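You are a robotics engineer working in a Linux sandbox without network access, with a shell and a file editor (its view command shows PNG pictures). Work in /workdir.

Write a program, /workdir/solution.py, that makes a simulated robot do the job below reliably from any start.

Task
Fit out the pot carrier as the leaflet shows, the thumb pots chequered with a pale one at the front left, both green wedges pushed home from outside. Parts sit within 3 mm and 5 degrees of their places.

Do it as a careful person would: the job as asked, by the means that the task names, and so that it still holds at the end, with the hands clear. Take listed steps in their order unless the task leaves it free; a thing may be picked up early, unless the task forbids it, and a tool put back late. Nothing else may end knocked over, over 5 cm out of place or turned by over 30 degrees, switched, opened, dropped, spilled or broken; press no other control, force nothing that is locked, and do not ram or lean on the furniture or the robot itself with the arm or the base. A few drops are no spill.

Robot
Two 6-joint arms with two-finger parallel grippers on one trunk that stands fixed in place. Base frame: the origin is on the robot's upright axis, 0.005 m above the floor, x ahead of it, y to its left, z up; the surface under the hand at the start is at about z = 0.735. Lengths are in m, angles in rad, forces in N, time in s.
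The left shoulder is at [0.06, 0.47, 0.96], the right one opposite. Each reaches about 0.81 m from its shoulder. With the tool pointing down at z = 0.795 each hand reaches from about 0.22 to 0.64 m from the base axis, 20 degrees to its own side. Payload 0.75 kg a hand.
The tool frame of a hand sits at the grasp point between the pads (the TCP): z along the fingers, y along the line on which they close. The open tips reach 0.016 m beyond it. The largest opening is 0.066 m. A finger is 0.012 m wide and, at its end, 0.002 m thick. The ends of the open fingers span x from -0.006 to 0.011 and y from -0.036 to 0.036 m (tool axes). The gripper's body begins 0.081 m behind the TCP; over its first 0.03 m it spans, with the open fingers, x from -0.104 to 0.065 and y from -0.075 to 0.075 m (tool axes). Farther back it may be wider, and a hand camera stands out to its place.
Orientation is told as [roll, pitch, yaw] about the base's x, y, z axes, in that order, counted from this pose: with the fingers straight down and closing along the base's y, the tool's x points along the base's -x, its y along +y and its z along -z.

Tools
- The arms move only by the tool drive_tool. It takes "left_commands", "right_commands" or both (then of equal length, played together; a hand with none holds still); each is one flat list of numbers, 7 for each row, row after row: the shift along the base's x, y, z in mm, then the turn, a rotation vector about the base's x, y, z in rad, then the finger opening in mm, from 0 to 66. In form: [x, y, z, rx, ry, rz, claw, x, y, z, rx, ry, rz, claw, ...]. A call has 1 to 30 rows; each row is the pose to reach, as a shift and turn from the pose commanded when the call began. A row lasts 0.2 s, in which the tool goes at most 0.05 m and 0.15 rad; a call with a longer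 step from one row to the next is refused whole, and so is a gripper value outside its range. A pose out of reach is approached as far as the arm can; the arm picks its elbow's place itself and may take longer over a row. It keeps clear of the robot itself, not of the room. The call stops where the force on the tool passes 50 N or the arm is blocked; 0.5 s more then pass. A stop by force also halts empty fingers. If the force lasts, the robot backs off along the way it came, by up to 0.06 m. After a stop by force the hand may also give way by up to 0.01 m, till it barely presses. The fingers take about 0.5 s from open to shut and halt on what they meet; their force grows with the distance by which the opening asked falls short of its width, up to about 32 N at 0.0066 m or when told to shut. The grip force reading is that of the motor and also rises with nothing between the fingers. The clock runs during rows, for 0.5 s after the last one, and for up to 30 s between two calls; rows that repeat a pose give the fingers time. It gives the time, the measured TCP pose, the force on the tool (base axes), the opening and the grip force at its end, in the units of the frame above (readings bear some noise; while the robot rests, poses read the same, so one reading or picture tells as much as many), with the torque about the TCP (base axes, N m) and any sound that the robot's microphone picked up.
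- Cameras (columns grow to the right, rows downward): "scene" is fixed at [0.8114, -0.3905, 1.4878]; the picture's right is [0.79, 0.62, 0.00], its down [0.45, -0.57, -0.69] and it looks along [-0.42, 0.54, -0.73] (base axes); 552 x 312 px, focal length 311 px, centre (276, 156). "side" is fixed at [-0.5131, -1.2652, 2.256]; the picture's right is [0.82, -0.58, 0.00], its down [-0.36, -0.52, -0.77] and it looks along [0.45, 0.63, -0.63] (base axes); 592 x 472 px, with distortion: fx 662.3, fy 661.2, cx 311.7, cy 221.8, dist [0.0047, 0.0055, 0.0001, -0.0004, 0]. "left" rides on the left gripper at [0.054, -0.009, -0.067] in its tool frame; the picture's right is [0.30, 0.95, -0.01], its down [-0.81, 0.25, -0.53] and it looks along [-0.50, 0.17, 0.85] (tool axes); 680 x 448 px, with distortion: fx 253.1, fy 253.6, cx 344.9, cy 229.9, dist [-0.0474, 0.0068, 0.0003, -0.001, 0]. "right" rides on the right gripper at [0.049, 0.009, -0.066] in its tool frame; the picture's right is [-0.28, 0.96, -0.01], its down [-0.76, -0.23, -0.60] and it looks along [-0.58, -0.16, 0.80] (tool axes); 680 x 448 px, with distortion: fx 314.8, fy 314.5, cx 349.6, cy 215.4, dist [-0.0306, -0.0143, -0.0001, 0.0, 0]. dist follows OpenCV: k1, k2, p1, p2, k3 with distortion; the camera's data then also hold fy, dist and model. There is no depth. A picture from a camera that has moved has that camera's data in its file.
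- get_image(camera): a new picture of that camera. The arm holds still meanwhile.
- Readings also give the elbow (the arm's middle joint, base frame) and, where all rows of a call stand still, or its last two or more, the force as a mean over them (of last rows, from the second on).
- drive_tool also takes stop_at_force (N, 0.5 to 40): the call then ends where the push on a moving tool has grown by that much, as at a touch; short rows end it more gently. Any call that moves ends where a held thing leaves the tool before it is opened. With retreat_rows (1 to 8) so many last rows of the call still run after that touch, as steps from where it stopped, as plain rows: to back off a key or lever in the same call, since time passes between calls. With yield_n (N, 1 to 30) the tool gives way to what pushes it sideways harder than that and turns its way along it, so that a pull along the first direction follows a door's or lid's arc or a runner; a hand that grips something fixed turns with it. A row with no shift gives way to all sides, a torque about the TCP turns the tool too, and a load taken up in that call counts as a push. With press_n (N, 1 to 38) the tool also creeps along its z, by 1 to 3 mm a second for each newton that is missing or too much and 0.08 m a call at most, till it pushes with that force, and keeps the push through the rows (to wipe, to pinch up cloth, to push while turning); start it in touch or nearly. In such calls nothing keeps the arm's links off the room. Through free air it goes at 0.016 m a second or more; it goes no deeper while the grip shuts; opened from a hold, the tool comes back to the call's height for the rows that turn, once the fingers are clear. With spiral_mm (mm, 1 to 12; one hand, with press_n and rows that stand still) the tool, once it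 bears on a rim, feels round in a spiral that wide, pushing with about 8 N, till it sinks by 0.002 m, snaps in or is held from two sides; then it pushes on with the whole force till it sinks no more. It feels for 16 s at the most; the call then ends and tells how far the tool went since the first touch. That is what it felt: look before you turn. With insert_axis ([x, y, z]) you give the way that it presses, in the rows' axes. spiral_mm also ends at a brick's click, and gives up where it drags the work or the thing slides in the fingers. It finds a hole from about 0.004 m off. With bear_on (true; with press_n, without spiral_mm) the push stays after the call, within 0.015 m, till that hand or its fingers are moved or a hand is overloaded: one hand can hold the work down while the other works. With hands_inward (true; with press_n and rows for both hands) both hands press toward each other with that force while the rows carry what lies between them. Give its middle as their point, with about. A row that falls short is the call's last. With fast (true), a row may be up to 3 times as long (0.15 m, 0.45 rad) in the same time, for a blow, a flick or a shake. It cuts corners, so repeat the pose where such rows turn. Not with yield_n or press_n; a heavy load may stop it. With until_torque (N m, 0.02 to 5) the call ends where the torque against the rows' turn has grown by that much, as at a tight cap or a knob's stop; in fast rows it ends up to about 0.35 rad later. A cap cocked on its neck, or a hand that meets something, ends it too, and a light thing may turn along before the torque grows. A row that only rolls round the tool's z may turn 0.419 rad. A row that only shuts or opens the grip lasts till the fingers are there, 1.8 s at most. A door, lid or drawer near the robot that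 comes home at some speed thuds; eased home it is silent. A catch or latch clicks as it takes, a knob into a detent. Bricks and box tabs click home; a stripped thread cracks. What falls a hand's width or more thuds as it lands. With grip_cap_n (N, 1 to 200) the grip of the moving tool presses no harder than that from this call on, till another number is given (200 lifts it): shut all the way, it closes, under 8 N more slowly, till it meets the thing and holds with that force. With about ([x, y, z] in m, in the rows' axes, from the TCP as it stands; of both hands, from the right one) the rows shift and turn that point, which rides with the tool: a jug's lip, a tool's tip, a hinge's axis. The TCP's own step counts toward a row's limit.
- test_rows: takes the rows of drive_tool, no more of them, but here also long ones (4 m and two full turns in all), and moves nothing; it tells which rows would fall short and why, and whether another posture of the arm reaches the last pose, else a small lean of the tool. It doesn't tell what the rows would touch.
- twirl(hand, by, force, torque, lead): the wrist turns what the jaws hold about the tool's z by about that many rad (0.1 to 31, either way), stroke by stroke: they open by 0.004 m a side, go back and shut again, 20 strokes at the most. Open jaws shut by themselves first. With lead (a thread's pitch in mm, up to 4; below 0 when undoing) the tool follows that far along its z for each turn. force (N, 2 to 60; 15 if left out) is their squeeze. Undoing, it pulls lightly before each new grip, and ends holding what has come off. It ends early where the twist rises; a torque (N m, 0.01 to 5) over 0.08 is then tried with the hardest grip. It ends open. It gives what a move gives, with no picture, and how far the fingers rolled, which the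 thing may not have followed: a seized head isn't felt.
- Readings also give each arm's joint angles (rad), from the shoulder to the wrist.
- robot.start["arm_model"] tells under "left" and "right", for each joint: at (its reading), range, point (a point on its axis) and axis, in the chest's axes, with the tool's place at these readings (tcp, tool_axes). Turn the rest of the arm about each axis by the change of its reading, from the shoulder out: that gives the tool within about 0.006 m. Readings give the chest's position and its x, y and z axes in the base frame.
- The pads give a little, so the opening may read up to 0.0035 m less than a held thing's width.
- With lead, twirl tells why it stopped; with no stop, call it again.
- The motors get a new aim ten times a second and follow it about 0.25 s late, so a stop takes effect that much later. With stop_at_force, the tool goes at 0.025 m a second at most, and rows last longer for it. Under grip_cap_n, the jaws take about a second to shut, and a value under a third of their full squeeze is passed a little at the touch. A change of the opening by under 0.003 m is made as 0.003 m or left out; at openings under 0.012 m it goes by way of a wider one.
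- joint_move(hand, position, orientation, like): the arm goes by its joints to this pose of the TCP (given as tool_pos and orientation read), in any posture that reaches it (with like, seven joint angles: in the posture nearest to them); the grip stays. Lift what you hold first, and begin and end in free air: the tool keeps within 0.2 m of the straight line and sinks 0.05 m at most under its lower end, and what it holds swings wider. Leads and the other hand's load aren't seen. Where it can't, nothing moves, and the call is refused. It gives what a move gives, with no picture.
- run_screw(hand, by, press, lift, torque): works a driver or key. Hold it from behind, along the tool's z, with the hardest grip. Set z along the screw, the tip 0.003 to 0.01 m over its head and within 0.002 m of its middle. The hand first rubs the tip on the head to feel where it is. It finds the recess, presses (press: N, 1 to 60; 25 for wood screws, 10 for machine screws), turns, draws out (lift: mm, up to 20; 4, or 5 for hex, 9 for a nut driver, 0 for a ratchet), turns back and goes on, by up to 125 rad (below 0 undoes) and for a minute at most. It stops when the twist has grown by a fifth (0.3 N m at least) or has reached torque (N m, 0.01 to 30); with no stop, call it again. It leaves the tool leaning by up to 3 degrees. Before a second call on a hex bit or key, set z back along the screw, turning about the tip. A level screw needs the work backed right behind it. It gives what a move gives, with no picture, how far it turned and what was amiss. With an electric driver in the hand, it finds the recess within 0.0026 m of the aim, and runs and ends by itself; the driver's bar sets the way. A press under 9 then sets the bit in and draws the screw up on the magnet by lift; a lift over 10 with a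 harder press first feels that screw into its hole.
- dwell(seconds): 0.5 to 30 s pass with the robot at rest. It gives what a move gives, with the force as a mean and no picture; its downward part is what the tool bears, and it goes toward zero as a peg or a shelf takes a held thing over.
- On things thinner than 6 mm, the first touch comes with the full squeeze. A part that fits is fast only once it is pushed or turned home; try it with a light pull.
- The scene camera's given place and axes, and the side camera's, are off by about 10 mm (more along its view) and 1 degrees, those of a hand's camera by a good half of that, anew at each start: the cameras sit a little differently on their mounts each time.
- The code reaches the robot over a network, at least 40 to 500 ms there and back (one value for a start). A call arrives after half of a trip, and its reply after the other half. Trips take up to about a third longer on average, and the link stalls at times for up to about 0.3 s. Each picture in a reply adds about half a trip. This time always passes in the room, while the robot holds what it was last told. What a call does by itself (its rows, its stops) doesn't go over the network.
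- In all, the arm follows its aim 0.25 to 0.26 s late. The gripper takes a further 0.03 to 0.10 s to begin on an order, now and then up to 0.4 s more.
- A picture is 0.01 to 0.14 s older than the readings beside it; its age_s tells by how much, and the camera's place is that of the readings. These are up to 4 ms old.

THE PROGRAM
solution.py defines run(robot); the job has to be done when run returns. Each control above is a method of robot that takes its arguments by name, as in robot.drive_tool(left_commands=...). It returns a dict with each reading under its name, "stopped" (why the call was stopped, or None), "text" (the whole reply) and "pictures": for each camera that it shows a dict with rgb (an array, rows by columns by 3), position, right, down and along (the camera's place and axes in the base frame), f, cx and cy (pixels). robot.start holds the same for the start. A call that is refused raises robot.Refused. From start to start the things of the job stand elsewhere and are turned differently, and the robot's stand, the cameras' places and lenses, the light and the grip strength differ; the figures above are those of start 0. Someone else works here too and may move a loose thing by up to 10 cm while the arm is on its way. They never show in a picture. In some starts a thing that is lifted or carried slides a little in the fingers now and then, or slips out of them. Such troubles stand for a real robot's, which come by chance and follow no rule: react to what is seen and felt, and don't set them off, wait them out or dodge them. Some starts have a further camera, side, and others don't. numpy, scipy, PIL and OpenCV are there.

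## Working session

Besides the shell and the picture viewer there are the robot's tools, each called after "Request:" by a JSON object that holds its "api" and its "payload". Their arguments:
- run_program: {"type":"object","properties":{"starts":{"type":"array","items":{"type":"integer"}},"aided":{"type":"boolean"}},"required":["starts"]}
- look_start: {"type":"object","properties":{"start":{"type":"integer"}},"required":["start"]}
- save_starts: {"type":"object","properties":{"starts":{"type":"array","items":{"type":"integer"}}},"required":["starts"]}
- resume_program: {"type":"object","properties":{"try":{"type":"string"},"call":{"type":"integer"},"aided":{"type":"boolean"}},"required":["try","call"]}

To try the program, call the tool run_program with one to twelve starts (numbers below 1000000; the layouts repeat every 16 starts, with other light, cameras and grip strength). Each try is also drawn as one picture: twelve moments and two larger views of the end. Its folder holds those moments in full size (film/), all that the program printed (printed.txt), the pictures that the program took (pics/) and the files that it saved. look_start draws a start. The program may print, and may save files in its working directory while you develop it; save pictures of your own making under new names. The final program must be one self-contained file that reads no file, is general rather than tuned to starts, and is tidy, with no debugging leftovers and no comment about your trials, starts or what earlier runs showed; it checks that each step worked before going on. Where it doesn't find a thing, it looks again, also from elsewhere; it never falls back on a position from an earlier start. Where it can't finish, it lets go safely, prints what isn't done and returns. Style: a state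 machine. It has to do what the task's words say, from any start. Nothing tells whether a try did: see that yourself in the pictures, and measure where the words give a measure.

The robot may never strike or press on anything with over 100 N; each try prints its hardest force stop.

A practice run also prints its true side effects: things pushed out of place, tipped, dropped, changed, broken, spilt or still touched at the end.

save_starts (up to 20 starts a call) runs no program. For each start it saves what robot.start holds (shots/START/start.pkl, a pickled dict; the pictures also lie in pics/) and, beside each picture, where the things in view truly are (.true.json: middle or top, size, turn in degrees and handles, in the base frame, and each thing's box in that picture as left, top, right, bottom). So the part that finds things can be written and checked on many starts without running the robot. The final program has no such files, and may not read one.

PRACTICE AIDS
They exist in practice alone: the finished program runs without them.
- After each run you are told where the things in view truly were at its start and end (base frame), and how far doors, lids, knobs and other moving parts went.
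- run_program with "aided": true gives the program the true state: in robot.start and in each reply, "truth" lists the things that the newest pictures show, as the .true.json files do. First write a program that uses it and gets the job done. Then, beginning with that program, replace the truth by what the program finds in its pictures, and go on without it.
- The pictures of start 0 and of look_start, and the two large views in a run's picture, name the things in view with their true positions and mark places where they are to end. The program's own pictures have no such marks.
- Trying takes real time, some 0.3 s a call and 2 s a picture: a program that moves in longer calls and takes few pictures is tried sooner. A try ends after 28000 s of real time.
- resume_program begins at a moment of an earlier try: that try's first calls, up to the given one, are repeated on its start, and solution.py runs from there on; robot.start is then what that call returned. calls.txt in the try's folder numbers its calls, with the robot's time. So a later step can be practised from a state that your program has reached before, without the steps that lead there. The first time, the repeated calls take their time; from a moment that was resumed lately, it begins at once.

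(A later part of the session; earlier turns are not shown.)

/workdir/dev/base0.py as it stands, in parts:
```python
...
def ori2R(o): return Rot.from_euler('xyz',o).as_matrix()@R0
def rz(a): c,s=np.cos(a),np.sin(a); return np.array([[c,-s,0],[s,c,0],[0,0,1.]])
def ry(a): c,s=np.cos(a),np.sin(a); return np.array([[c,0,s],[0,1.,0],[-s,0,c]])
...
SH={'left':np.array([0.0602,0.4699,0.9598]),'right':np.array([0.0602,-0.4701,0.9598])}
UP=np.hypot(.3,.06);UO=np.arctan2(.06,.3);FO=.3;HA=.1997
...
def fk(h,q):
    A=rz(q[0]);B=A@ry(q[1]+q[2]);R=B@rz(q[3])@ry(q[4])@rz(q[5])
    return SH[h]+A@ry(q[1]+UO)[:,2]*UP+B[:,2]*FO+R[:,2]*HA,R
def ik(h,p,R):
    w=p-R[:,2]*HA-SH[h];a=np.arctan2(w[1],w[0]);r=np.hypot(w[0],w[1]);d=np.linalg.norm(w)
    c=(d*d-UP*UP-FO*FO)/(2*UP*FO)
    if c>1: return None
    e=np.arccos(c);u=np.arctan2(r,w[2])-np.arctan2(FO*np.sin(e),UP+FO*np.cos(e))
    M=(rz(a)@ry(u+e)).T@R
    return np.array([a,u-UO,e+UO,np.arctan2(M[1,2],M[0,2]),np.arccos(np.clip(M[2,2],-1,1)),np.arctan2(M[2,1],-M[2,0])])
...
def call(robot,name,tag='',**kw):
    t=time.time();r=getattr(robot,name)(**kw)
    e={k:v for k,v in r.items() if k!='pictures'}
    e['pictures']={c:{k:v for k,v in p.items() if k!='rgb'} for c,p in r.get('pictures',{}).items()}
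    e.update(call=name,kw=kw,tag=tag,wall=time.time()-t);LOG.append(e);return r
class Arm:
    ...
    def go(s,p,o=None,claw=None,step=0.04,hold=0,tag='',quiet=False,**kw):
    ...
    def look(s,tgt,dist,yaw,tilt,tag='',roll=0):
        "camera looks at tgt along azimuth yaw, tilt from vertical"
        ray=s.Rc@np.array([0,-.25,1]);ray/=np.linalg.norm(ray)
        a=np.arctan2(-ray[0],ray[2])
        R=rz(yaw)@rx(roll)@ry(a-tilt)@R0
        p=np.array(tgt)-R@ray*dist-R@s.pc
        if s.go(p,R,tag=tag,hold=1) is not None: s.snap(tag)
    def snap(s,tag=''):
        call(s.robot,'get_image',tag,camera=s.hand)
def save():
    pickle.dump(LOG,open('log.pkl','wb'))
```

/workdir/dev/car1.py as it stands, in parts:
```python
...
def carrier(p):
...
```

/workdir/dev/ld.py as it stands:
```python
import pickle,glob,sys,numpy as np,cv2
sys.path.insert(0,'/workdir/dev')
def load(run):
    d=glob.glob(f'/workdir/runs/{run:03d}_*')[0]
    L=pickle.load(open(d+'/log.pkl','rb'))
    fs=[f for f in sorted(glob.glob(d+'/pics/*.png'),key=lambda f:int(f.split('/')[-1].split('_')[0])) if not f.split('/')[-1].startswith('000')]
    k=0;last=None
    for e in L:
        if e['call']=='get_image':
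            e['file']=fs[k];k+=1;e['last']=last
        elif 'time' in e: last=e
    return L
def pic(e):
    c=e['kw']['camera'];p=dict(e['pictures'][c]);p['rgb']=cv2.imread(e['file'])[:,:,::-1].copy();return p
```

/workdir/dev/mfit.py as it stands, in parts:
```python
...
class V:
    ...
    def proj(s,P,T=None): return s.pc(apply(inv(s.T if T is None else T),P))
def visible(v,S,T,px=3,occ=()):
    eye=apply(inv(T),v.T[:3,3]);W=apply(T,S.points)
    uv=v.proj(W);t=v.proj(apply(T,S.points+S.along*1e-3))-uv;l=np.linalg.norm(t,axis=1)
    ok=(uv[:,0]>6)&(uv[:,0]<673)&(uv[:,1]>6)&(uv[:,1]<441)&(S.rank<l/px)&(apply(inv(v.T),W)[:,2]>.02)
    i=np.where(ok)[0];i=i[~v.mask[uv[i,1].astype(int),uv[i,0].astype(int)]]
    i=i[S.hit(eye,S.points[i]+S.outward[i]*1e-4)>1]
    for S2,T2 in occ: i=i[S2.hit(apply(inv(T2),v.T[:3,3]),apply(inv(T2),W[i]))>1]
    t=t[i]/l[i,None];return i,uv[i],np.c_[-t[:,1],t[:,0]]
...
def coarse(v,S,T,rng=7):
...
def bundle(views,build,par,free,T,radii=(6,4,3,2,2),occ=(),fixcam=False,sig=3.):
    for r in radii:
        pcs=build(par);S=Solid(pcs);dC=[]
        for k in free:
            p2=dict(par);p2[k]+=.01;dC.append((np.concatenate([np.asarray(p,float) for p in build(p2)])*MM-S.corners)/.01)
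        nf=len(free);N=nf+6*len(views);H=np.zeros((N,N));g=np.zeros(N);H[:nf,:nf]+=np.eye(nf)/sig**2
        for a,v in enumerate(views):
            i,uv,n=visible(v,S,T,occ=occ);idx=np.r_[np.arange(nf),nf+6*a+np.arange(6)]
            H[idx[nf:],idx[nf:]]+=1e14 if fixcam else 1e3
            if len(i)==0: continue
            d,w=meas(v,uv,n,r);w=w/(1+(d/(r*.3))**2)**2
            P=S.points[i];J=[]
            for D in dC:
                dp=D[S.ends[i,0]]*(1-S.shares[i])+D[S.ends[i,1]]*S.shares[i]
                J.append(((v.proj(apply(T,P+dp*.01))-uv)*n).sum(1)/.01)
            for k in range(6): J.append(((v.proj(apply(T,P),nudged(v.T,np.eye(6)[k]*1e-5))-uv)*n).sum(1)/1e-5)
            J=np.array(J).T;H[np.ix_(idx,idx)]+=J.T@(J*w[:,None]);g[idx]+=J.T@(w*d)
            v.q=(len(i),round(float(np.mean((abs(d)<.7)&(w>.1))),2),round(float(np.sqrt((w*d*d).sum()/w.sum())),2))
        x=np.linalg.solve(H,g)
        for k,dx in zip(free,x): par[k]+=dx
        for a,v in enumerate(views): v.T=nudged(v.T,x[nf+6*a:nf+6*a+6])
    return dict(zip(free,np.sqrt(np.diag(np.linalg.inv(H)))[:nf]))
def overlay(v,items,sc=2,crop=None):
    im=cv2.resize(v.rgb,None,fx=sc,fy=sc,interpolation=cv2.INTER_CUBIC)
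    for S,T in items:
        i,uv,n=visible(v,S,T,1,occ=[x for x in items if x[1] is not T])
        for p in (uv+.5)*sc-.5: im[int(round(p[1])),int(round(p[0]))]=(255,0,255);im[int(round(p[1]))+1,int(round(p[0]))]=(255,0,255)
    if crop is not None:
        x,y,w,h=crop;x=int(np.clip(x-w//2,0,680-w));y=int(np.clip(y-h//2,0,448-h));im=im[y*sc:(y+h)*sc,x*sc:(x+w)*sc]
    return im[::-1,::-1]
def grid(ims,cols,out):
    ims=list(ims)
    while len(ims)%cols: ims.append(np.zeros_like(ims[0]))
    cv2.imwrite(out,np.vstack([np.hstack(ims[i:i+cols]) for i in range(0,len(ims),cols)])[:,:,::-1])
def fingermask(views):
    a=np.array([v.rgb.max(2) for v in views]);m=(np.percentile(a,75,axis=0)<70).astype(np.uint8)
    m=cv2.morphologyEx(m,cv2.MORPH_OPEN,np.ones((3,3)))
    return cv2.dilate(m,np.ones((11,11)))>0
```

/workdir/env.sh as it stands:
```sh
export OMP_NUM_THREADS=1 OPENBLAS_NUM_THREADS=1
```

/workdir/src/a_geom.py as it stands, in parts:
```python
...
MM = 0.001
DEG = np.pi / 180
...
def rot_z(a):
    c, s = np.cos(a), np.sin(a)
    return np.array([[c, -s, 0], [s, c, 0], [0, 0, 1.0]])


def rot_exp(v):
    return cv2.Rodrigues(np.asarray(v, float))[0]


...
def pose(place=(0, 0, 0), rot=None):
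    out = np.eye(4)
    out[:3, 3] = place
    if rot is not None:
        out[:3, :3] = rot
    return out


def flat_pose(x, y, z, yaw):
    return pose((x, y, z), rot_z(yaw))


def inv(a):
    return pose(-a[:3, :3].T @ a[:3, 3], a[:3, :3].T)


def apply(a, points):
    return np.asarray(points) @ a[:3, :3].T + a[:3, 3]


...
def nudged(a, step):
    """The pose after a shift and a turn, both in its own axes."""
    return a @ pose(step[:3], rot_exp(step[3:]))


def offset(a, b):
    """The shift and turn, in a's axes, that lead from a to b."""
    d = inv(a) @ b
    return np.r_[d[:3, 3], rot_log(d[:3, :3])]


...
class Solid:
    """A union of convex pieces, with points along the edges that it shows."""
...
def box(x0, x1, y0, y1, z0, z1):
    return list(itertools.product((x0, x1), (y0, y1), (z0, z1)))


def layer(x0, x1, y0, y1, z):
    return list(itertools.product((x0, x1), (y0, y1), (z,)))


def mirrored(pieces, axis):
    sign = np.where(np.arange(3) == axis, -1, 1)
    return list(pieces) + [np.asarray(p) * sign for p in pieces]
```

```bash
cd /workdir; . env.sh; cat > dev/kin1.py <<'E'
from mfit import *
import base0 as B
L=load(3);E=[e for e in L if 'file' in e and e['tag']!='finger']
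Ts,par=pickle.load(open('dev/T3.pkl','rb'));D=[]
for i,(e,T) in enumerate(zip(E,Ts)):
    if i==20: continue
    p=e['pictures']['left'];Tt=pose(e['last']['left_tool_pos'],B.ori2R(e['last']['left_orientation']))
    R=np.array([p['right'],p['down'],p['along']]).T;u,_,vt=np.linalg.svd(R);T0=pose(p['position'],u@vt)
    D.append([Tt,T0,T])
X=inv(D[0][0])@D[0][1];o=np.array([offset(X,inv(a)@b) for a,b,c in D]);print('hand-eye spread',(o.std(0)*1000).round(2),(abs(o-o.mean(0)).max(0)*1000).round(2));X=nudged(X,o.mean(0))
Q=[B.ik('left',(b@inv(X))[:3,3],(b@inv(X))[:3,:3]) for a,b,c in D]
def torque(q):
    p,R=B.fk('left',q);rad=np.array([np.cos(q[0]),np.sin(q[0]),0]);z=R[:,2]
    t5=(B.rz(q[0])@B.ry(q[1]+q[2])@B.rz(q[3]))[:,1]@np.cross(z,-UP)
    t4=(B.rz(q[0])@B.ry(q[1]+q[2]))[:,2]@np.cross(z,-UP)
    return np.sin(q[1]+B.UO),np.sin(q[1]+q[2]),z@rad,t4,t5
def res(x,use):
    out=[]
    for q,(a,b,c) in zip(Q,D):
        dq=x[:6].copy();s1,s2,s3,t4,t5=torque(q)
        if 'g' in use: dq+=[0,x[17]*s1+x[18]*s2+x[19]*s3,x[20]*s2+x[21]*s3,x[22]*t4,x[23]*t5,0]
        if 'k' in use: dq+=x[24:30]*(q-[-.6,.5,1.2,0,1.4,0])
        p,R=B.fk('left',q+dq);T=nudged(pose(p,R)@X,x[6:12])
        if 'b' in use: T=pose(B.SH['left'])@pose((0,0,0),rot_exp([x[30],x[31],0]))@pose(-B.SH['left'])@T
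        c2=c.copy();c2[:3,3]+=(c[:3,3]-[.476,.152,.735])*x[16]+x[12:15]
        out+=list(offset(c2,T)/[3e-4,3e-4,3e-4,1e-3,1e-3,1e-3])
    return np.r_[out,x[:6]/.05,x[6:9]/.006,x[9:12]/.01,x[12:15]/.0007,x[15],x[16]/.004,x[17:]/.03]
for use in ('','g','k','gk','gkb'):
    r=least_squares(res,np.zeros(32),args=(use,));f=r.fun[:6*len(Q)].reshape(-1,6)
    print(use,round(r.cost),(f.std(0)*[.3,.3,.3,1,1,1]).round(2),(r.x*1000).round(1))
E
python3 dev/kin1.py
```

```text
hand-eye spread [0.13 0.18 0.16 0.81 0.98 0.82] [0.3  0.43 0.43 2.04 3.18 1.99]
 177 [0.31 0.41 0.31 1.07 1.11 0.8 ] [ -5.6   1.3   1.1  24.3   9.3 -43.4  -1.7   2.9   4.4   4.8  -0.9  -2.3  -1.3   2.3   0.4   0.   -1.2   0.    0.    0.    0.    0.    0.    0.    0.    0.    0.    0.    0.    0.    0.    0. ]
g 160 [0.33 0.37 0.27 1.1  1.05 0.75] [ -6.2  10.6  -8.7  24.4   9.3 -44.   -1.8   2.7   4.7   4.8  -0.9  -2.4  -1.    1.7  -0.3  -0.   -1.   -0.1  -7.   -1.5   7.5   7.2  -0.5  -5.4   0.    0.    0.    0.    0.    0.    0.    0. ]
k 169 [0.3  0.4  0.3  1.11 1.07 0.77] [ -5.9   2.4  -1.2  24.3  10.4 -43.7  -1.7   2.7   4.6   4.7  -0.9  -2.4  -1.1   2.   -0.2  -0.    0.4  -0.   -0.    0.   -0.    0.   -0.   -0.    1.6   1.4   2.4  -0.4   0.3  -0.2   0.    0. ]
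gk 154 [0.31 0.38 0.26 1.08 0.98 0.78] [ -6.6   8.6 -14.7  24.5   8.6 -44.4  -1.8   2.8   4.5   4.8  -1.   -2.4  -1.1   1.6  -0.3  -0.   -0.9   8.6 -10.5  -0.5  14.3   7.2  -3.1  -8.2  -0.1  -6.4  -0.2  -2.   -2.2  -0.2   0.    0. ]
gkb 94 [0.24 0.32 0.17 0.93 0.76 0.46] [ -6.5  10.9 -15.7  19.6   7.7 -43.7  -1.8   2.9   4.4   5.1  -1.3  -2.6  -1.4   0.7  -0.6   0.   -0.7   3.5  -9.   -0.9  15.    3.4  -3.2  -6.   -0.4  -2.4   1.1  -1.8   0.1  -0.1   4.5  -3. ]
```

```bash
cd /workdir; . env.sh
cat dev/base0.py > solution.py; cat >> solution.py <<'E'
def run(robot):
    L=Arm(robot,'left');R=Arm(robot,'right')
    import builtins
    g=Arm.go
    Arm.go=lambda s,*a,**k: g(s,*a,**{**k,'quiet':True})
    d=np.radians
    L.go([0.3,0.45,1.0],[0,0,0])
    C=np.array([0.472,0.152,0.775])
    for yaw,tilt,dist,roll in [(40,35,.33,0),(60,50,.36,0),(90,40,.33,0),(90,50,.4,0),(110,45,.36,0),(70,30,.33,.4),(70,45,.33,-.3),(20,25,.36,.5),(-20,0,.36,.6),(130,30,.38,-.5)]:
        R.look(C,dist,d(yaw),d(tilt),'car',roll)
    R.go([0.3,-0.15,0.95],[0,0,0.8])
    P=np.array([0.318,-0.135,0.775])
    for yaw,tilt,dist in [(77,0,.16),(77,30,.16),(77,60,.18),(32,40,.16),(-13,40,.16),(-13,10,.15),(-55,30,.16),(50,20,.15),(122,35,.16),(167,30,.16),(190,10,.16)]:
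        R.look(P,dist,d(yaw),d(tilt),'pot')
    R.go([0.3,-0.25,1.0],[0,0,1])
    for tag,P,vs in [('wedge',[.291,.239,.739],[(0,0,.13),(0,25,.13),(-45,40,.13),(-90,40,.13),(-135,30,.13),(-180,20,.15),(-60,0,.14),(50,25,.13),(90,20,.13)]),
                     ('handle',[.359,.172,.745],[(0,0,.26),(-40,20,.26),(-90,30,.28),(0,30,.24)]),
                     ('sign',[.284,.447,.77],[(0,10,.22),(0,25,.17),(50,30,.17),(110,30,.17),(165,45,.18),(80,5,.17)]),
                     ('div',[.451,.384,.754],[(80,25,.27),(40,30,.27),(0,20,.27),(-60,30,.24),(-90,40,.22)]),
                     ('short',[.332,.482,.75],[(-80,20,.2),(-150,40,.17),(-120,50,.17),(0,15,.18),(40,25,.18)])]:
        L.go([L.p[0],L.p[1],.93],L.R)
        for yaw,tilt,dist in vs: L.look(P,dist,d(yaw),d(tilt),tag)
    L.go([0.34,0.2,1.0],[0,0,0])
    L.go([0.34,0.06,0.98],[0,0,0])
    R.look([0.34,0.06,1.02],.2,d(70),d(75),'grip')
    for yaw in (-20,-50,-80,-110,-140,-170,-200,-100,10,40,70,100):
        L.go(L.p,[0,0,d(yaw)],hold=1);R.snap('grip')
    L.go(L.p,[0,0,d(70)],claw=0,hold=3);R.snap('grip')
    L.go(L.p,[0,0,d(-20)],claw=0,hold=3);R.snap('grip')
    save()
E
```

```text
(no output)
```

Request:
{"api": "run_program", "payload": {"starts": [0], "aided": true}}

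```text
start 0: the program ran to its end; ended at 167 s after 128 calls; force stops 0; side effects: none; picture: runs/004_start0/film.png
truly, at the start (base frame, m): pot carrier middle [0.472, 0.152, 0.812], turned -90.0 degrees; long divider middle [0.451, 0.384, 0.754], turned 1.0 degrees; black sign middle [0.284, 0.447, 0.766], turned -89.0 degrees; short divider middle [0.332, 0.482, 0.75], turned 118.0 degrees; short divider middle [0.634, 0.538, 0.75], turned -79.0 degrees; short divider middle [0.595, 0.262, 0.75], turned -81.0 degrees; pale thumb pot middle [0.291, -0.017, 0.769], turned -68.0 degrees; dark thumb pot middle [0.57, -0.071, 0.769], turned -164.0 degrees; dark thumb pot middle [0.403, -0.127, 0.769], turned -84.0 degrees; pale thumb pot middle [0.407, -0.048, 0.769], turned -67.0 degrees; pale thumb pot middle [0.475, -0.122, 0.769], turned -89.0 degrees; dark thumb pot middle [0.474, -0.028, 0.769], turned -89.0 degrees; dark thumb pot middle [0.61, -0.156, 0.769], turned -42.0 degrees; pale thumb pot middle [0.318, -0.135, 0.769], turned 77.0 degrees; carrier handle middle [0.359, 0.172, 0.741], turned -86.0 degrees; locking wedge middle [0.291, 0.239, 0.739], turned -98.0 degrees
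truly, at the end (base frame, m): pot carrier middle [0.472, 0.152, 0.812], turned -90.0 degrees; long divider middle [0.451, 0.384, 0.754], turned 1.0 degrees; black sign middle [0.284, 0.447, 0.766], turned -89.0 degrees; short divider middle [0.332, 0.482, 0.75], turned 118.0 degrees; short divider middle [0.634, 0.538, 0.75], turned -79.0 degrees; short divider middle [0.595, 0.262, 0.75], turned -81.0 degrees; pale thumb pot middle [0.291, -0.017, 0.769], turned -68.0 degrees; dark thumb pot middle [0.57, -0.071, 0.769], turned -164.0 degrees; dark thumb pot middle [0.403, -0.127, 0.769], turned -84.0 degrees; pale thumb pot middle [0.407, -0.048, 0.769], turned -67.0 degrees; pale thumb pot middle [0.475, -0.122, 0.769], turned -89.0 degrees; dark thumb pot middle [0.474, -0.028, 0.769], turned -89.0 degrees; dark thumb pot middle [0.61, -0.156, 0.769], turned -42.0 degrees; pale thumb pot middle [0.318, -0.135, 0.769], turned 77.0 degrees; carrier handle middle [0.359, 0.172, 0.741], turned -86.0 degrees; locking wedge middle [0.291, 0.239, 0.739], turned -98.0 degrees
SKIP car [0.36  0.089 0.991] None
SKIP car [0.448 0.007 0.979] None
SKIP car [ 0.509 -0.029  0.987] None
SKIP car [0.497 0.029 0.993] None
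SKIP car [ 0.438 -0.049  0.997] [0.72304696 0.89944022 0.39380926 0.55365092 1.58567881 0.65311613]
SKIP sign [0.332 0.443 0.864] [-0.1408254   0.267774    2.00372182  0.05851076  1.36117524 -3.04714172]
```

```bash
cd /workdir; . env.sh; cat > dev/v4.py <<'E'
from mfit import *
L=load(4);E=[e for e in L if 'file' in e]
def tag(t): return [V(pic(e)) for e in E if e['tag']==t]
if __name__=='__main__':
    g=tag('grip');grid([cv2.resize(((g[i].rgb[::-1,::-1]/255.)**.6*255).astype(np.uint8),None,fx=.75,fy=.75,interpolation=cv2.INTER_AREA) for i in (1,2,4,7,11,14)],3,'v/a.png')
    p=tag('pot');w=tag('wedge')
    ims=[overlay(p[i],[],2,(*p[i].proj(np.array([.318,-.135,.77])),170,170)) for i in (0,1,2,3,4)]
    ims+=[overlay(w[i],[],4,(*w[i].proj(np.array([.288,.239,.743])),85,85)) for i in (2,3,4,6,8)]
    grid(ims,5,'v/b.png')
E
python3 dev/v4.py
```

```text
(no output)
```

View /workdir/v/a.png

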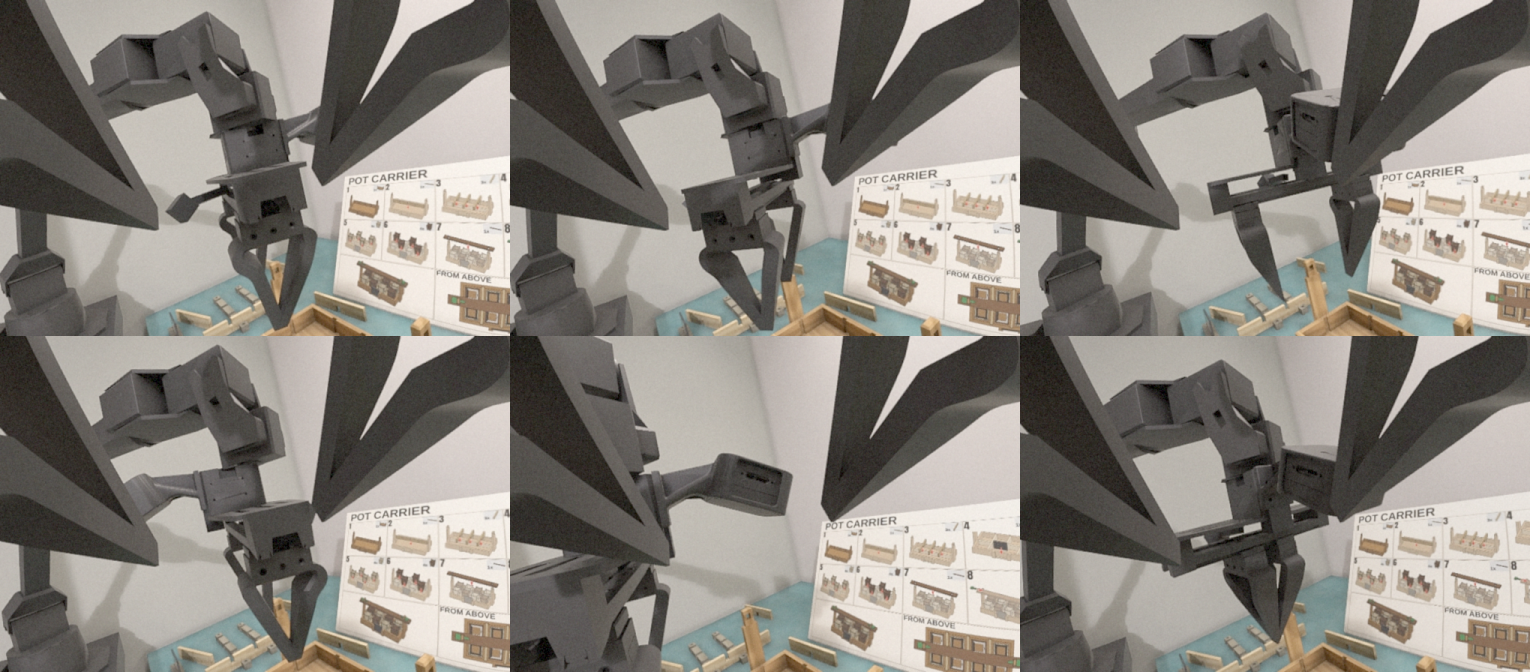

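View /workdir/v/b.png

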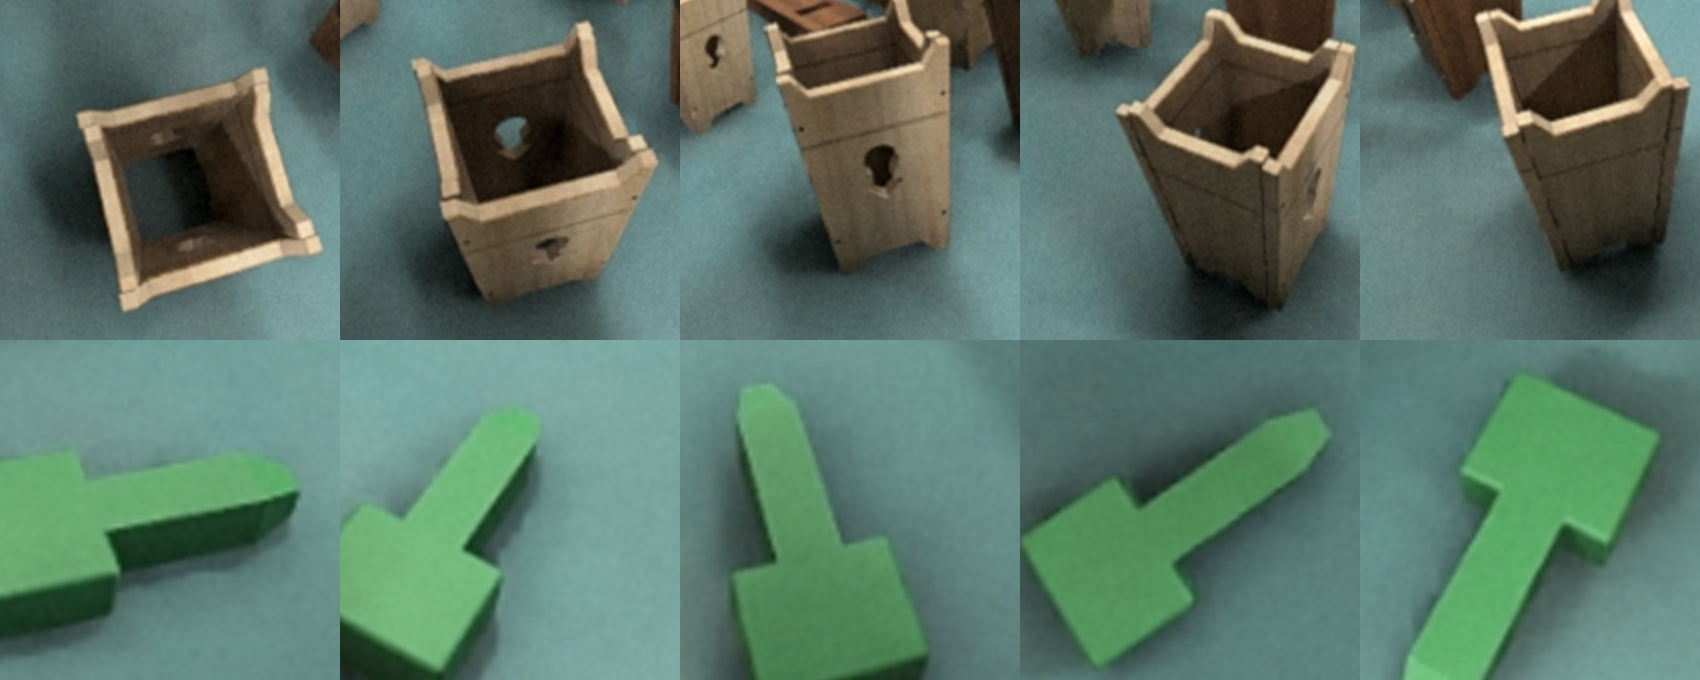

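```bash
cd /workdir; . env.sh; python3 - <<'E'
s=open('dev/mfit.py').read()
s=s.replace("H[idx[nf:],idx[nf:]]+=1e14 if fixcam else 1e3","W=1/np.array([4e-4]*3+[1.2e-3]*3)**2 if fixcam else np.ones(6)*1e3;H[idx[nf:],idx[nf:]]+=W;g[idx[nf:]]+=W*offset(v.T,v.Tp) if fixcam else 0")
open('dev/mfit.py','w').write(s)
E
cat > dev/parts1.py <<'E'
from v4 import *
import base0 as B
S0=.979
xl=np.array([-5.6,1.3,1.1,24.3,9.3,-43.4,-1.7,2.9,4.4,4.8,-0.9,-2.3])*1e-3
def views(t,h='left',x=xl):
    out=[]
    for e in E:
        if e['tag']!=t: continue
        v=V(pic(e));Tt=pose(e['last'][h+'_tool_pos'],B.ori2R(e['last'][h+'_orientation']));X=inv(Tt)@v.T0
        v.T=v.Tp=nudged(pose(*B.fk(h,B.ik(h,Tt[:3,3],Tt[:3,:3])+x[:6]))@X,x[6:]);v.e=e;out.append(v)
    return out
def placed(f):
    def b(p):
        g=type('P',(),p);return [np.array(x,float)*S0@rot_z(g.A*DEG).T+[g.X,g.Y,g.Z] for x in f(g)]
    return b
wedge=placed(lambda g:[box(-g.L,g.hx,-g.hw,g.hw,0,g.h),box(g.hx,g.tx,-g.sw,g.sw,0,g.h)+box(g.L-.001,g.L,-g.tw,g.tw,g.t0,g.t1)[4:]])
handle=placed(lambda g:[box(-g.m0,g.m0,-g.w,g.w,0,g.h)]+mirrored([box(g.m1,g.L,-g.w,g.w,0,g.h)]+mirrored([box(g.m0,g.m1,g.mw,g.w,0,g.h)],1),0))
sign=placed(lambda g:[box(-g.L,g.L,-g.w,g.w,8,56)])
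longd=placed(lambda g:[box(-g.L,g.L,-g.w,g.w,0,g.n)]+mirrored([box(g.nw,g.pit-g.nw,-g.w,g.w,g.n,g.h),box(g.pit+g.nw,g.L,-g.w,g.w,g.n,g.h)],0))
short=placed(lambda g:[box(-g.L,g.L,-g.w,g.w,g.n,g.h)]+mirrored([box(g.nw,g.L,-g.w,g.w,0,g.n)],0))
if __name__=='__main__':
  m=fingermask(views('wedge')+views('div')+views('short')+views('sign'));ims=[]
  for t,b,T,par,show in [('wedge',wedge,(.291,.239,.735,-98),dict(L=21.5,hx=-5.5,hw=10,h=9,tx=15.5,sw=4,tw=2,t0=1.5,t1=7),(2,0,0,4)),
    ('handle',handle,(.359,.172,.735,-86),dict(L=168,w=17,h=12,m0=128.7,m1=140.3,mw=10.8),(2,-135,0,8)),
    ('sign',sign,(.284,.447,.739,-89),dict(L=30,w=2),(1,0,0,30)),
    ('div',longd,(.451,.384,.739,1),dict(L=123.4,w=4,h=30,n=15,nw=4.7,pit=62),(4,-62,0,20)),
    ('short',short,(.332,.482,.735,118),dict(L=61.4,w=4,h=30,n=15,nw=4.7),(1,20,0,10))]:
    vs=views(t);T=flat_pose(*T[:3],T[3]*DEG);par.update(X=0,Y=0,Z=0,A=0)
    for v in vs:v.mask=m
    bundle(vs,b,par,list('XYZA'),T,(6,4,3),fixcam=True)
    bundle(vs,b,par,list(par),T,(4,3,3,2,2,2),fixcam=True,sig=1)
    print(t,{k:round(float(x),2) for k,x in par.items()},[v.q[1] for v in vs if hasattr(v,'q')])
    v=vs[show[0]];c=v.proj(apply(T,np.array(show[1:])*MM));ims.append(np.vstack([overlay(v,[],2,(*c,160,130)),overlay(v,[(Solid(b(par)),T)],2,(*c,160,130))]))
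  grid(ims,5,'v/a.png')
E
python3 dev/parts1.py
cat > dev/pot1.py <<'E'
from parts1 import *
from car1 import carrier
def potf(g):
    def ring(z): return g.ax+g.k*z,g.ay+g.k*z
    def lay(z,x0,x1,y0,y1): return layer(x0,x1,y0,y1,z)
    def wallx(z): a,b=ring(z);return layer(a-g.t,a,0,b,z)
    def wally(z): a,b=ring(z);return layer(0,a-g.t,b-g.t-g.s,b-g.s,z)
    def hx(z,w): a,b=ring(z);return layer(a-g.t,a,b-w,b,z)
    def hy(z,w): a,b=ring(z);return layer(a-w,a-g.t,b-g.t-g.s,b-g.s,z)
    q=[wallx(g.f)+wallx(g.r),wally(g.f)+wally(g.r),hx(g.r,g.w0)+hx(g.h,g.w1),hy(g.r,g.u0)+hy(g.h,g.u1),hx(0,g.f0)+hx(g.f,g.f1),hy(0,g.e0)+hy(g.f,g.e1)]
    return mirrored(mirrored(q,0),1)
pot=placed(potf)
Ts,cp=pickle.load(open('dev/T3.pkl','rb'))
cv=views('car','right',np.zeros(12));pv=views('pot','right',np.zeros(12));m=fingermask(cv+pv);T=flat_pose(.472+.004-.0013,.152+.002,.735,-90*DEG);S=Solid(carrier(cp))
for v in cv: v.mask=m;coarse(v,S,T);bundle([v],carrier,cp,[],T,(8,6,4,3,2,2));print(v.q,end='')
def f(x):
    o=[]
    for v in cv:
        e=v.e;Tt=pose(e['last']['right_tool_pos'],B.ori2R(e['last']['right_orientation']));X=inv(Tt)@v.T0
        o+=list(offset(v.T,nudged(pose(*B.fk('right',B.ik('right',Tt[:3,3],Tt[:3,:3])+x[:6]))@X,x[6:]))/([5e-4]*3+[1.2e-3]*3))
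    return np.r_[o,x/([.01]*3+[.04]*3+[.005]*3+[.008]*3)]
r=least_squares(f,np.zeros(12));print(r.cost,(r.x*1000).round(1));np.save('dev/xr.npy',r.x)
vs=views('pot','right',r.x);T=flat_pose(.318,-.135,.735,77*DEG)
par=dict(ax=15,ay=15.7,k=.095,t=3,s=.3,f=4,r=63,h=68.6,w0=8,w1=4,u0=9,u1=5,f0=4,f1=7,e0=5,e1=8,X=0,Y=0,Z=0,A=0)
for v in vs:v.mask=m
bundle(vs,pot,par,list('XYZA')+['ax','ay','k'],T,(8,6,5,4,3),fixcam=True)
bundle(vs,pot,par,[k for k in par if k!='h'],T,(4,4,3,3,3,2,2,2),fixcam=True,sig=1)
print({k:round(float(x),3) for k,x in par.items()},[v.q[1] for v in vs])
S=Solid(pot(par));grid([overlay(v,[(S,T)],2,(*v.proj(T[:3,3]+[0,0,.04]),170,170)) for v in vs[:5]],5,'v/b.png')
# keyhole face rectified
v=vs[2];ys,zs=np.meshgrid(np.arange(-25,25,.2),np.arange(68,0,-.2));P=np.stack([-(par['ax']+par['k']*zs),ys,zs],-1)
P=(P*S0@rot_z(par['A']*DEG).T+[par['X'],par['Y'],par['Z']])*MM;uv=v.proj(apply(T,P)).astype(np.float32)
im=cv2.remap(v.rgb,uv[...,0],uv[...,1],cv2.INTER_CUBIC);im[40::50,::4]=255;im[::4,25::50]=255
cv2.imwrite('v/b.png',np.hstack([cv2.imread('v/b.png'),im[:,:,::-1]]))
E
python3 dev/pot1.py
```

```text
wedge {'L': 21.29, 'hx': -5.83, 'hw': 9.73, 'h': 8.78, 'tx': 15.25, 'sw': 4.04, 'tw': 2.11, 't0': 1.85, 't1': 7.06, 'X': -1.04, 'Y': -1.66, 'Z': 0.34, 'A': -0.51} [0.39, 0.89, 0.77, 0.32, 0.36, 0.46, 0.87, 0.81, 0.44]
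handle {'L': 167.18, 'w': 16.89, 'h': 11.68, 'm0': 128.1, 'm1': 140.08, 'mw': 10.66, 'X': -1.46, 'Y': -1.13, 'Z': 1.14, 'A': 0.14} [0.99, 0.99, 0.97, 0.97]
sign {'L': 30.35, 'w': 1.85, 'X': -2.09, 'Y': -0.93, 'Z': -2.56, 'A': 0.19} [0.66, 0.97, 0.53, 0.27, 0.21]
div {'L': 122.8, 'w': 3.82, 'h': 29.33, 'n': 14.2, 'nw': 4.73, 'pit': 61.79, 'X': -2.63, 'Y': 1.5, 'Z': 0.26, 'A': 0.19} [0.92, 0.94, 0.93, 0.92, 0.94]
short {'L': 60.9, 'w': 3.84, 'h': 29.43, 'n': 15.36, 'nw': 4.84, 'X': 2.77, 'Y': 1.66, 'Z': 0.29, 'A': -0.17} [0.93, 0.97, 0.89, 0.96, 0.99]
(1096, 0.78, 0.25)(993, 0.7, 0.26)(1083, 0.81, 0.24)(888, 0.89, 0.21)(965, 0.74, 0.24)90.94843496012027 [ 25.3  -2.    4.3 -37.9 -37.6  24.5   1.4  -2.5  -3.4   1.5   4.9   5.6]
{'ax': 15.324, 'ay': 16.317, 'k': 0.086, 't': 3.564, 's': 0.046, 'f': 5.017, 'r': 62.65, 'h': 68.6, 'w0': 6.728, 'w1': 2.91, 'u0': 10.359, 'u1': 4.263, 'f0': 2.964, 'f1': 7.453, 'e0': 4.502, 'e1': 7.266, 'X': 0.978, 'Y': -1.006, 'Z': -0.771, 'A': -0.261} [0.41, 0.68, 0.31, 0.7, 0.69, 0.62, 0.54, 0.58, 0.28, 0.5, 0.69]
```

View /workdir/v/a.png

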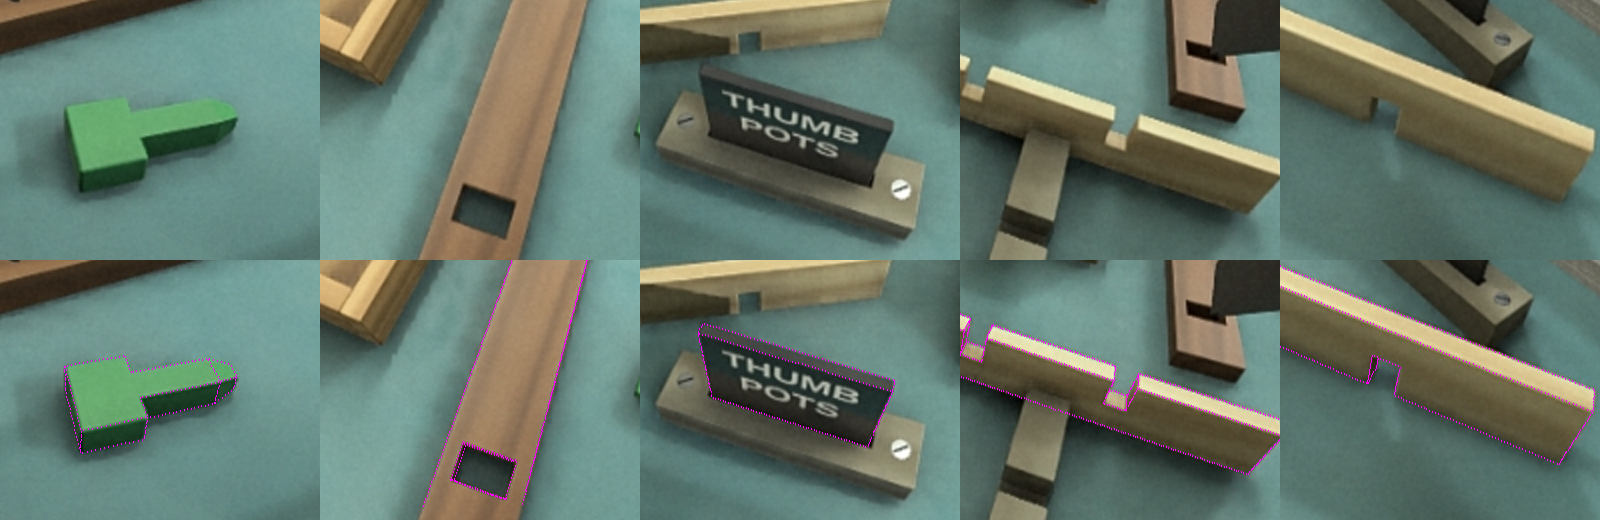

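View /workdir/v/b.png

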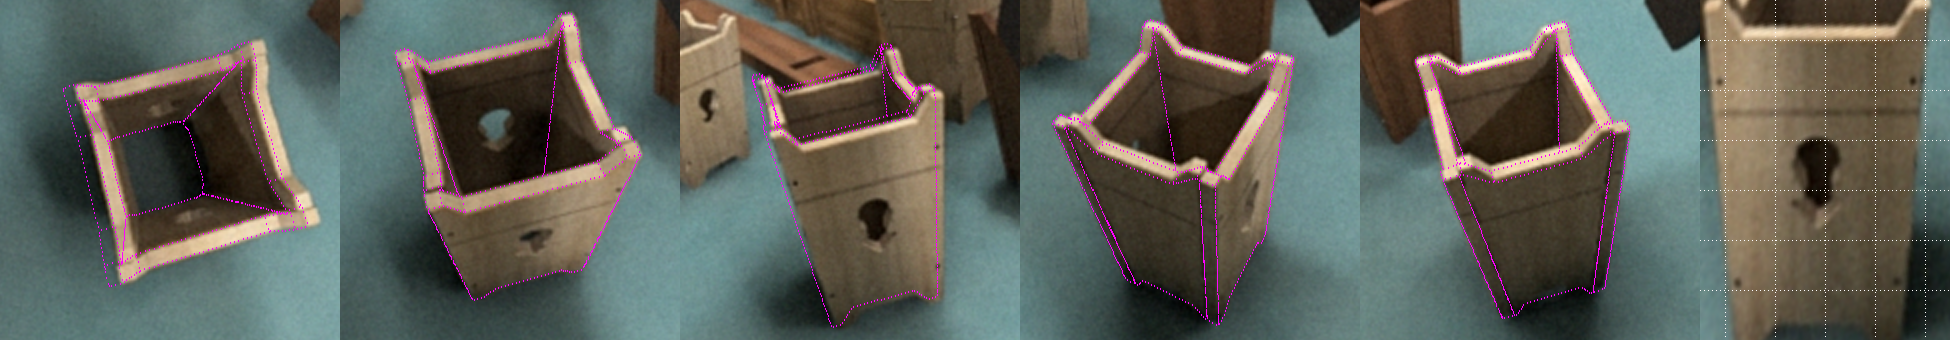

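```bash
cd /workdir; . env.sh
python3 - <<'E'
import sys;sys.path.insert(0,'dev')
from parts1 import *
vs=views('sign')+views('short');P=np.array([.284,.447,.77])
ims=[overlay(v,[],2,(*v.proj(P),150,150)) for v in (vs[3],vs[6],vs[7])]
im=cv2.imread('runs/002_start0/pics/017_left.png')[::-1,::-1,::-1][120:270,50:230]
ims.append(cv2.resize(((im/255.)**.6*255).astype(np.uint8),None,fx=2,fy=2,interpolation=cv2.INTER_CUBIC))
im=cv2.imread('runs/002_start0/pics/010_left.png')[::-1,::-1,::-1][225:325,50:200]
ims.append(cv2.resize(im,None,fx=3,fy=3,interpolation=cv2.INTER_CUBIC))
grid(ims,5,'v/a.png')
E
```

```text
(no output)
```

View /workdir/v/a.png

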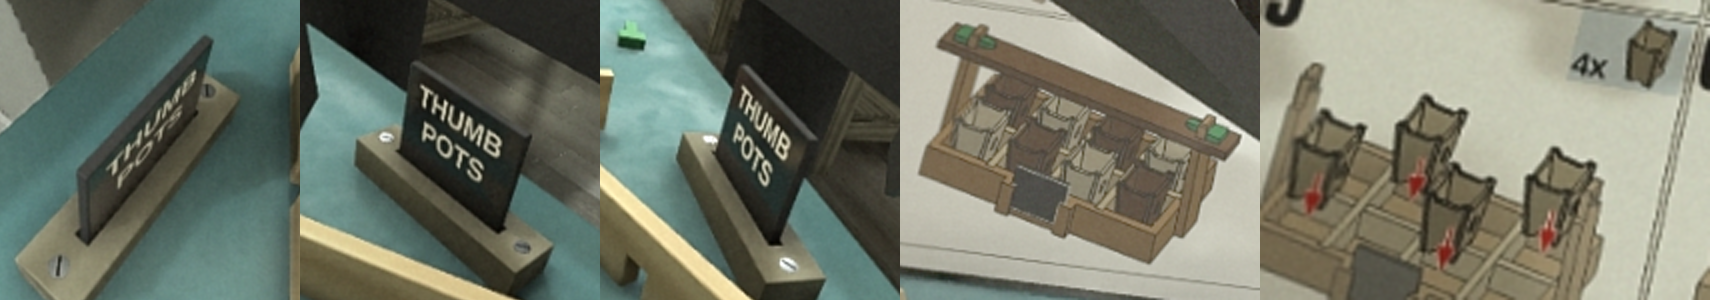

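Request:
{"api": "save_starts", "payload": {"starts": [16,17,19,32]}}

```text
shots/16: start.pkl, pics/000_scene.true.json, pics/000_right.true.json, pics/000_left.true.json, pics/000_side.true.json
shots/17: start.pkl, pics/000_scene.true.json, pics/000_right.true.json, pics/000_left.true.json, pics/000_side.true.json
shots/19: start.pkl, pics/000_scene.true.json, pics/000_right.true.json, pics/000_left.true.json, pics/000_side.true.json
shots/32: start.pkl, pics/000_scene.true.json, pics/000_right.true.json, pics/000_left.true.json, pics/000_side.true.json
```

```bash
cd /workdir; . env.sh
python3 - <<'E'
import json,glob,pickle,numpy as np
import sys;sys.path.insert(0,'dev');import base0 as B
for s in (0,16,32,1,17,3,19):
    th={}
    for f in sorted(glob.glob(f'shots/{s}/pics/*.true.json')):
        for t in json.load(open(f))['things']: th[(t['name'],tuple(t['centre']))]=t
    d=pickle.load(open(f'shots/{s}/start.pkl','rb'))
    print(s,[(k[0][:5],k[1],th[k]['yaw']) for k in sorted(th) if k[0] in('pot carrier','locking wedge')],sorted(th)[3][1],sorted(th)[-1][1],list(d['pictures']))
o={'left':[],'right':[]}
for s in list(range(18))+[19,32]:
    d=pickle.load(open(f'shots/{s}/start.pkl','rb'))
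    for h in o:
        R=B.ori2R(d[h+'_orientation']);p=d['pictures'][h];o[h].append(np.r_[R.T@(p['position']-d[h+'_tool_pos'])*1000,R.T@p['along'],p['f'],p['dist'][:2]*100,d['chest position'][2]*1000])
for h in o: print(h,np.min(o[h],0).round(2),np.max(o[h],0).round(2))
E
```

```text
0 [('locki', (0.291, 0.239, 0.739), -98.0), ('pot c', (0.472, 0.152, 0.812), -90.0)] (0.474, -0.028, 0.769) (0.634, 0.538, 0.75) ['scene', 'right', 'left', 'side']
16 [('locki', (0.291, 0.24, 0.739), -98.0), ('pot c', (0.471, 0.152, 0.812), -90.0)] (0.474, -0.027, 0.769) (0.633, 0.538, 0.75) ['scene', 'right', 'left', 'side']
32 [('locki', (0.291, 0.239, 0.739), -98.0), ('pot c', (0.472, 0.152, 0.812), -90.0)] (0.474, -0.028, 0.769) (0.634, 0.538, 0.75) ['scene', 'right', 'left', 'side']
1 [('locki', (0.516, 0.352, 0.741), -83.0), ('pot c', (0.541, 0.16, 0.811), -91.0)] (0.393, 0.0, 0.769) (0.759, 0.444, 0.751) ['scene', 'right', 'left', 'side']
17 [('locki', (0.516, 0.352, 0.741), -83.0), ('pot c', (0.541, 0.16, 0.811), -91.0)] (0.393, 0.0, 0.769) (0.759, 0.444, 0.751) ['scene', 'right', 'left', 'side']
3 [('locki', (0.289, 0.331, 0.741), -84.0), ('pot c', (0.5, 0.206, 0.815), 77.0)] (0.354, -0.117, 0.771) (0.532, 0.526, 0.752) ['scene', 'right', 'left', 'side']
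19 [('locki', (0.289, 0.331, 0.741), -84.0), ('pot c', (0.5, 0.206, 0.815), 77.0)] (0.354, -0.117, 0.771) (0.532, 0.526, 0.752) ['scene', 'right', 'left', 'side']
left [ 43.23 -20.69 -67.77  -0.64   0.08   0.75 233.5   -9.75  -1.01 959.8 ] [ 57.23  -7.   -61.16  -0.5    0.23   0.85 331.3   -2.28   3.34 960.1 ]
right [ 44.88   5.93 -66.75  -0.66  -0.21   0.74 247.9   -9.78  -1.43 959.8 ] [ 56.27  19.75 -60.86  -0.51  -0.11   0.85 339.5   -2.44   4.02 960.1 ]
```

```bash
cd /workdir; . env.sh; cat > dev/fing1.py <<'E'
from mfit import *
import base0 as B
L=load(3);E=[e for e in L if 'file' in e and e['tag']=='finger']
xl=np.array([-5.6,1.3,1.1,24.3,9.3,-43.4,-1.8,2.9,4.4,5.0,-1.1,-2.4])*1e-3
Xs=[inv(pose(e['last']['left_tool_pos'],B.ori2R(e['last']['left_orientation'])))@V(pic(e)).T0 for e in L if 'file' in e]
X=nudged(nudged(Xs[0],np.mean([offset(Xs[0],x) for x in Xs],0)),xl[6:]);print(X)
vs=[]
for e in E:
    g=e['last']['left_finger_gap'];print(g,end=' ')
    for sg in (1,-1):
        v=V(pic(e));M=np.diag([1,sg,1,1.]);v.T=v.Tp=pose((0,-g/2,0))@M@X;vs.append(v)
def fing(p):
    g=type('P',(),p)
    return [layer(g.a0,g.a1,g.i0,g.t0,g.z)+layer(g.b0,g.b1,g.i1,g.t1,-14)]
par=dict(a0=-2,a1=7,i0=0,t0=2,z=16,b0=-13,b1=18,i1=0,t1=11)
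def show(i,par):
    v=vs[2*i];rgb=v.rgb;v.rgb=((rgb/255.)**.45*255).astype(np.uint8)
    im=cv2.resize(v.rgb,None,fx=2,fy=2,interpolation=cv2.INTER_CUBIC);S=Solid(fing(par))
    for w in vs[2*i:2*i+2]:
        for p in visible(w,S,np.eye(4),1)[1]*2+.5: cv2.circle(im,(int(p[0]),int(p[1])),1,(255,0,255),-1)
    return im[380:,200:1100][::-1,::-1]
if __name__=='__main__': grid([show(0,par),show(3,par)],2,'v/a.png')
E
python3 dev/fing1.py
```

```text
[[ 0.30265037 -0.81435645 -0.49520331  0.04931006]
 [ 0.95306701  0.25415354  0.16452737 -0.01004991]
 [-0.00812625 -0.52175621  0.85305593 -0.06418934]
 [ 0.          0.          0.          1.        ]]
0.0659 0.0499 0.0339 0.02 0.008 0.0 
```

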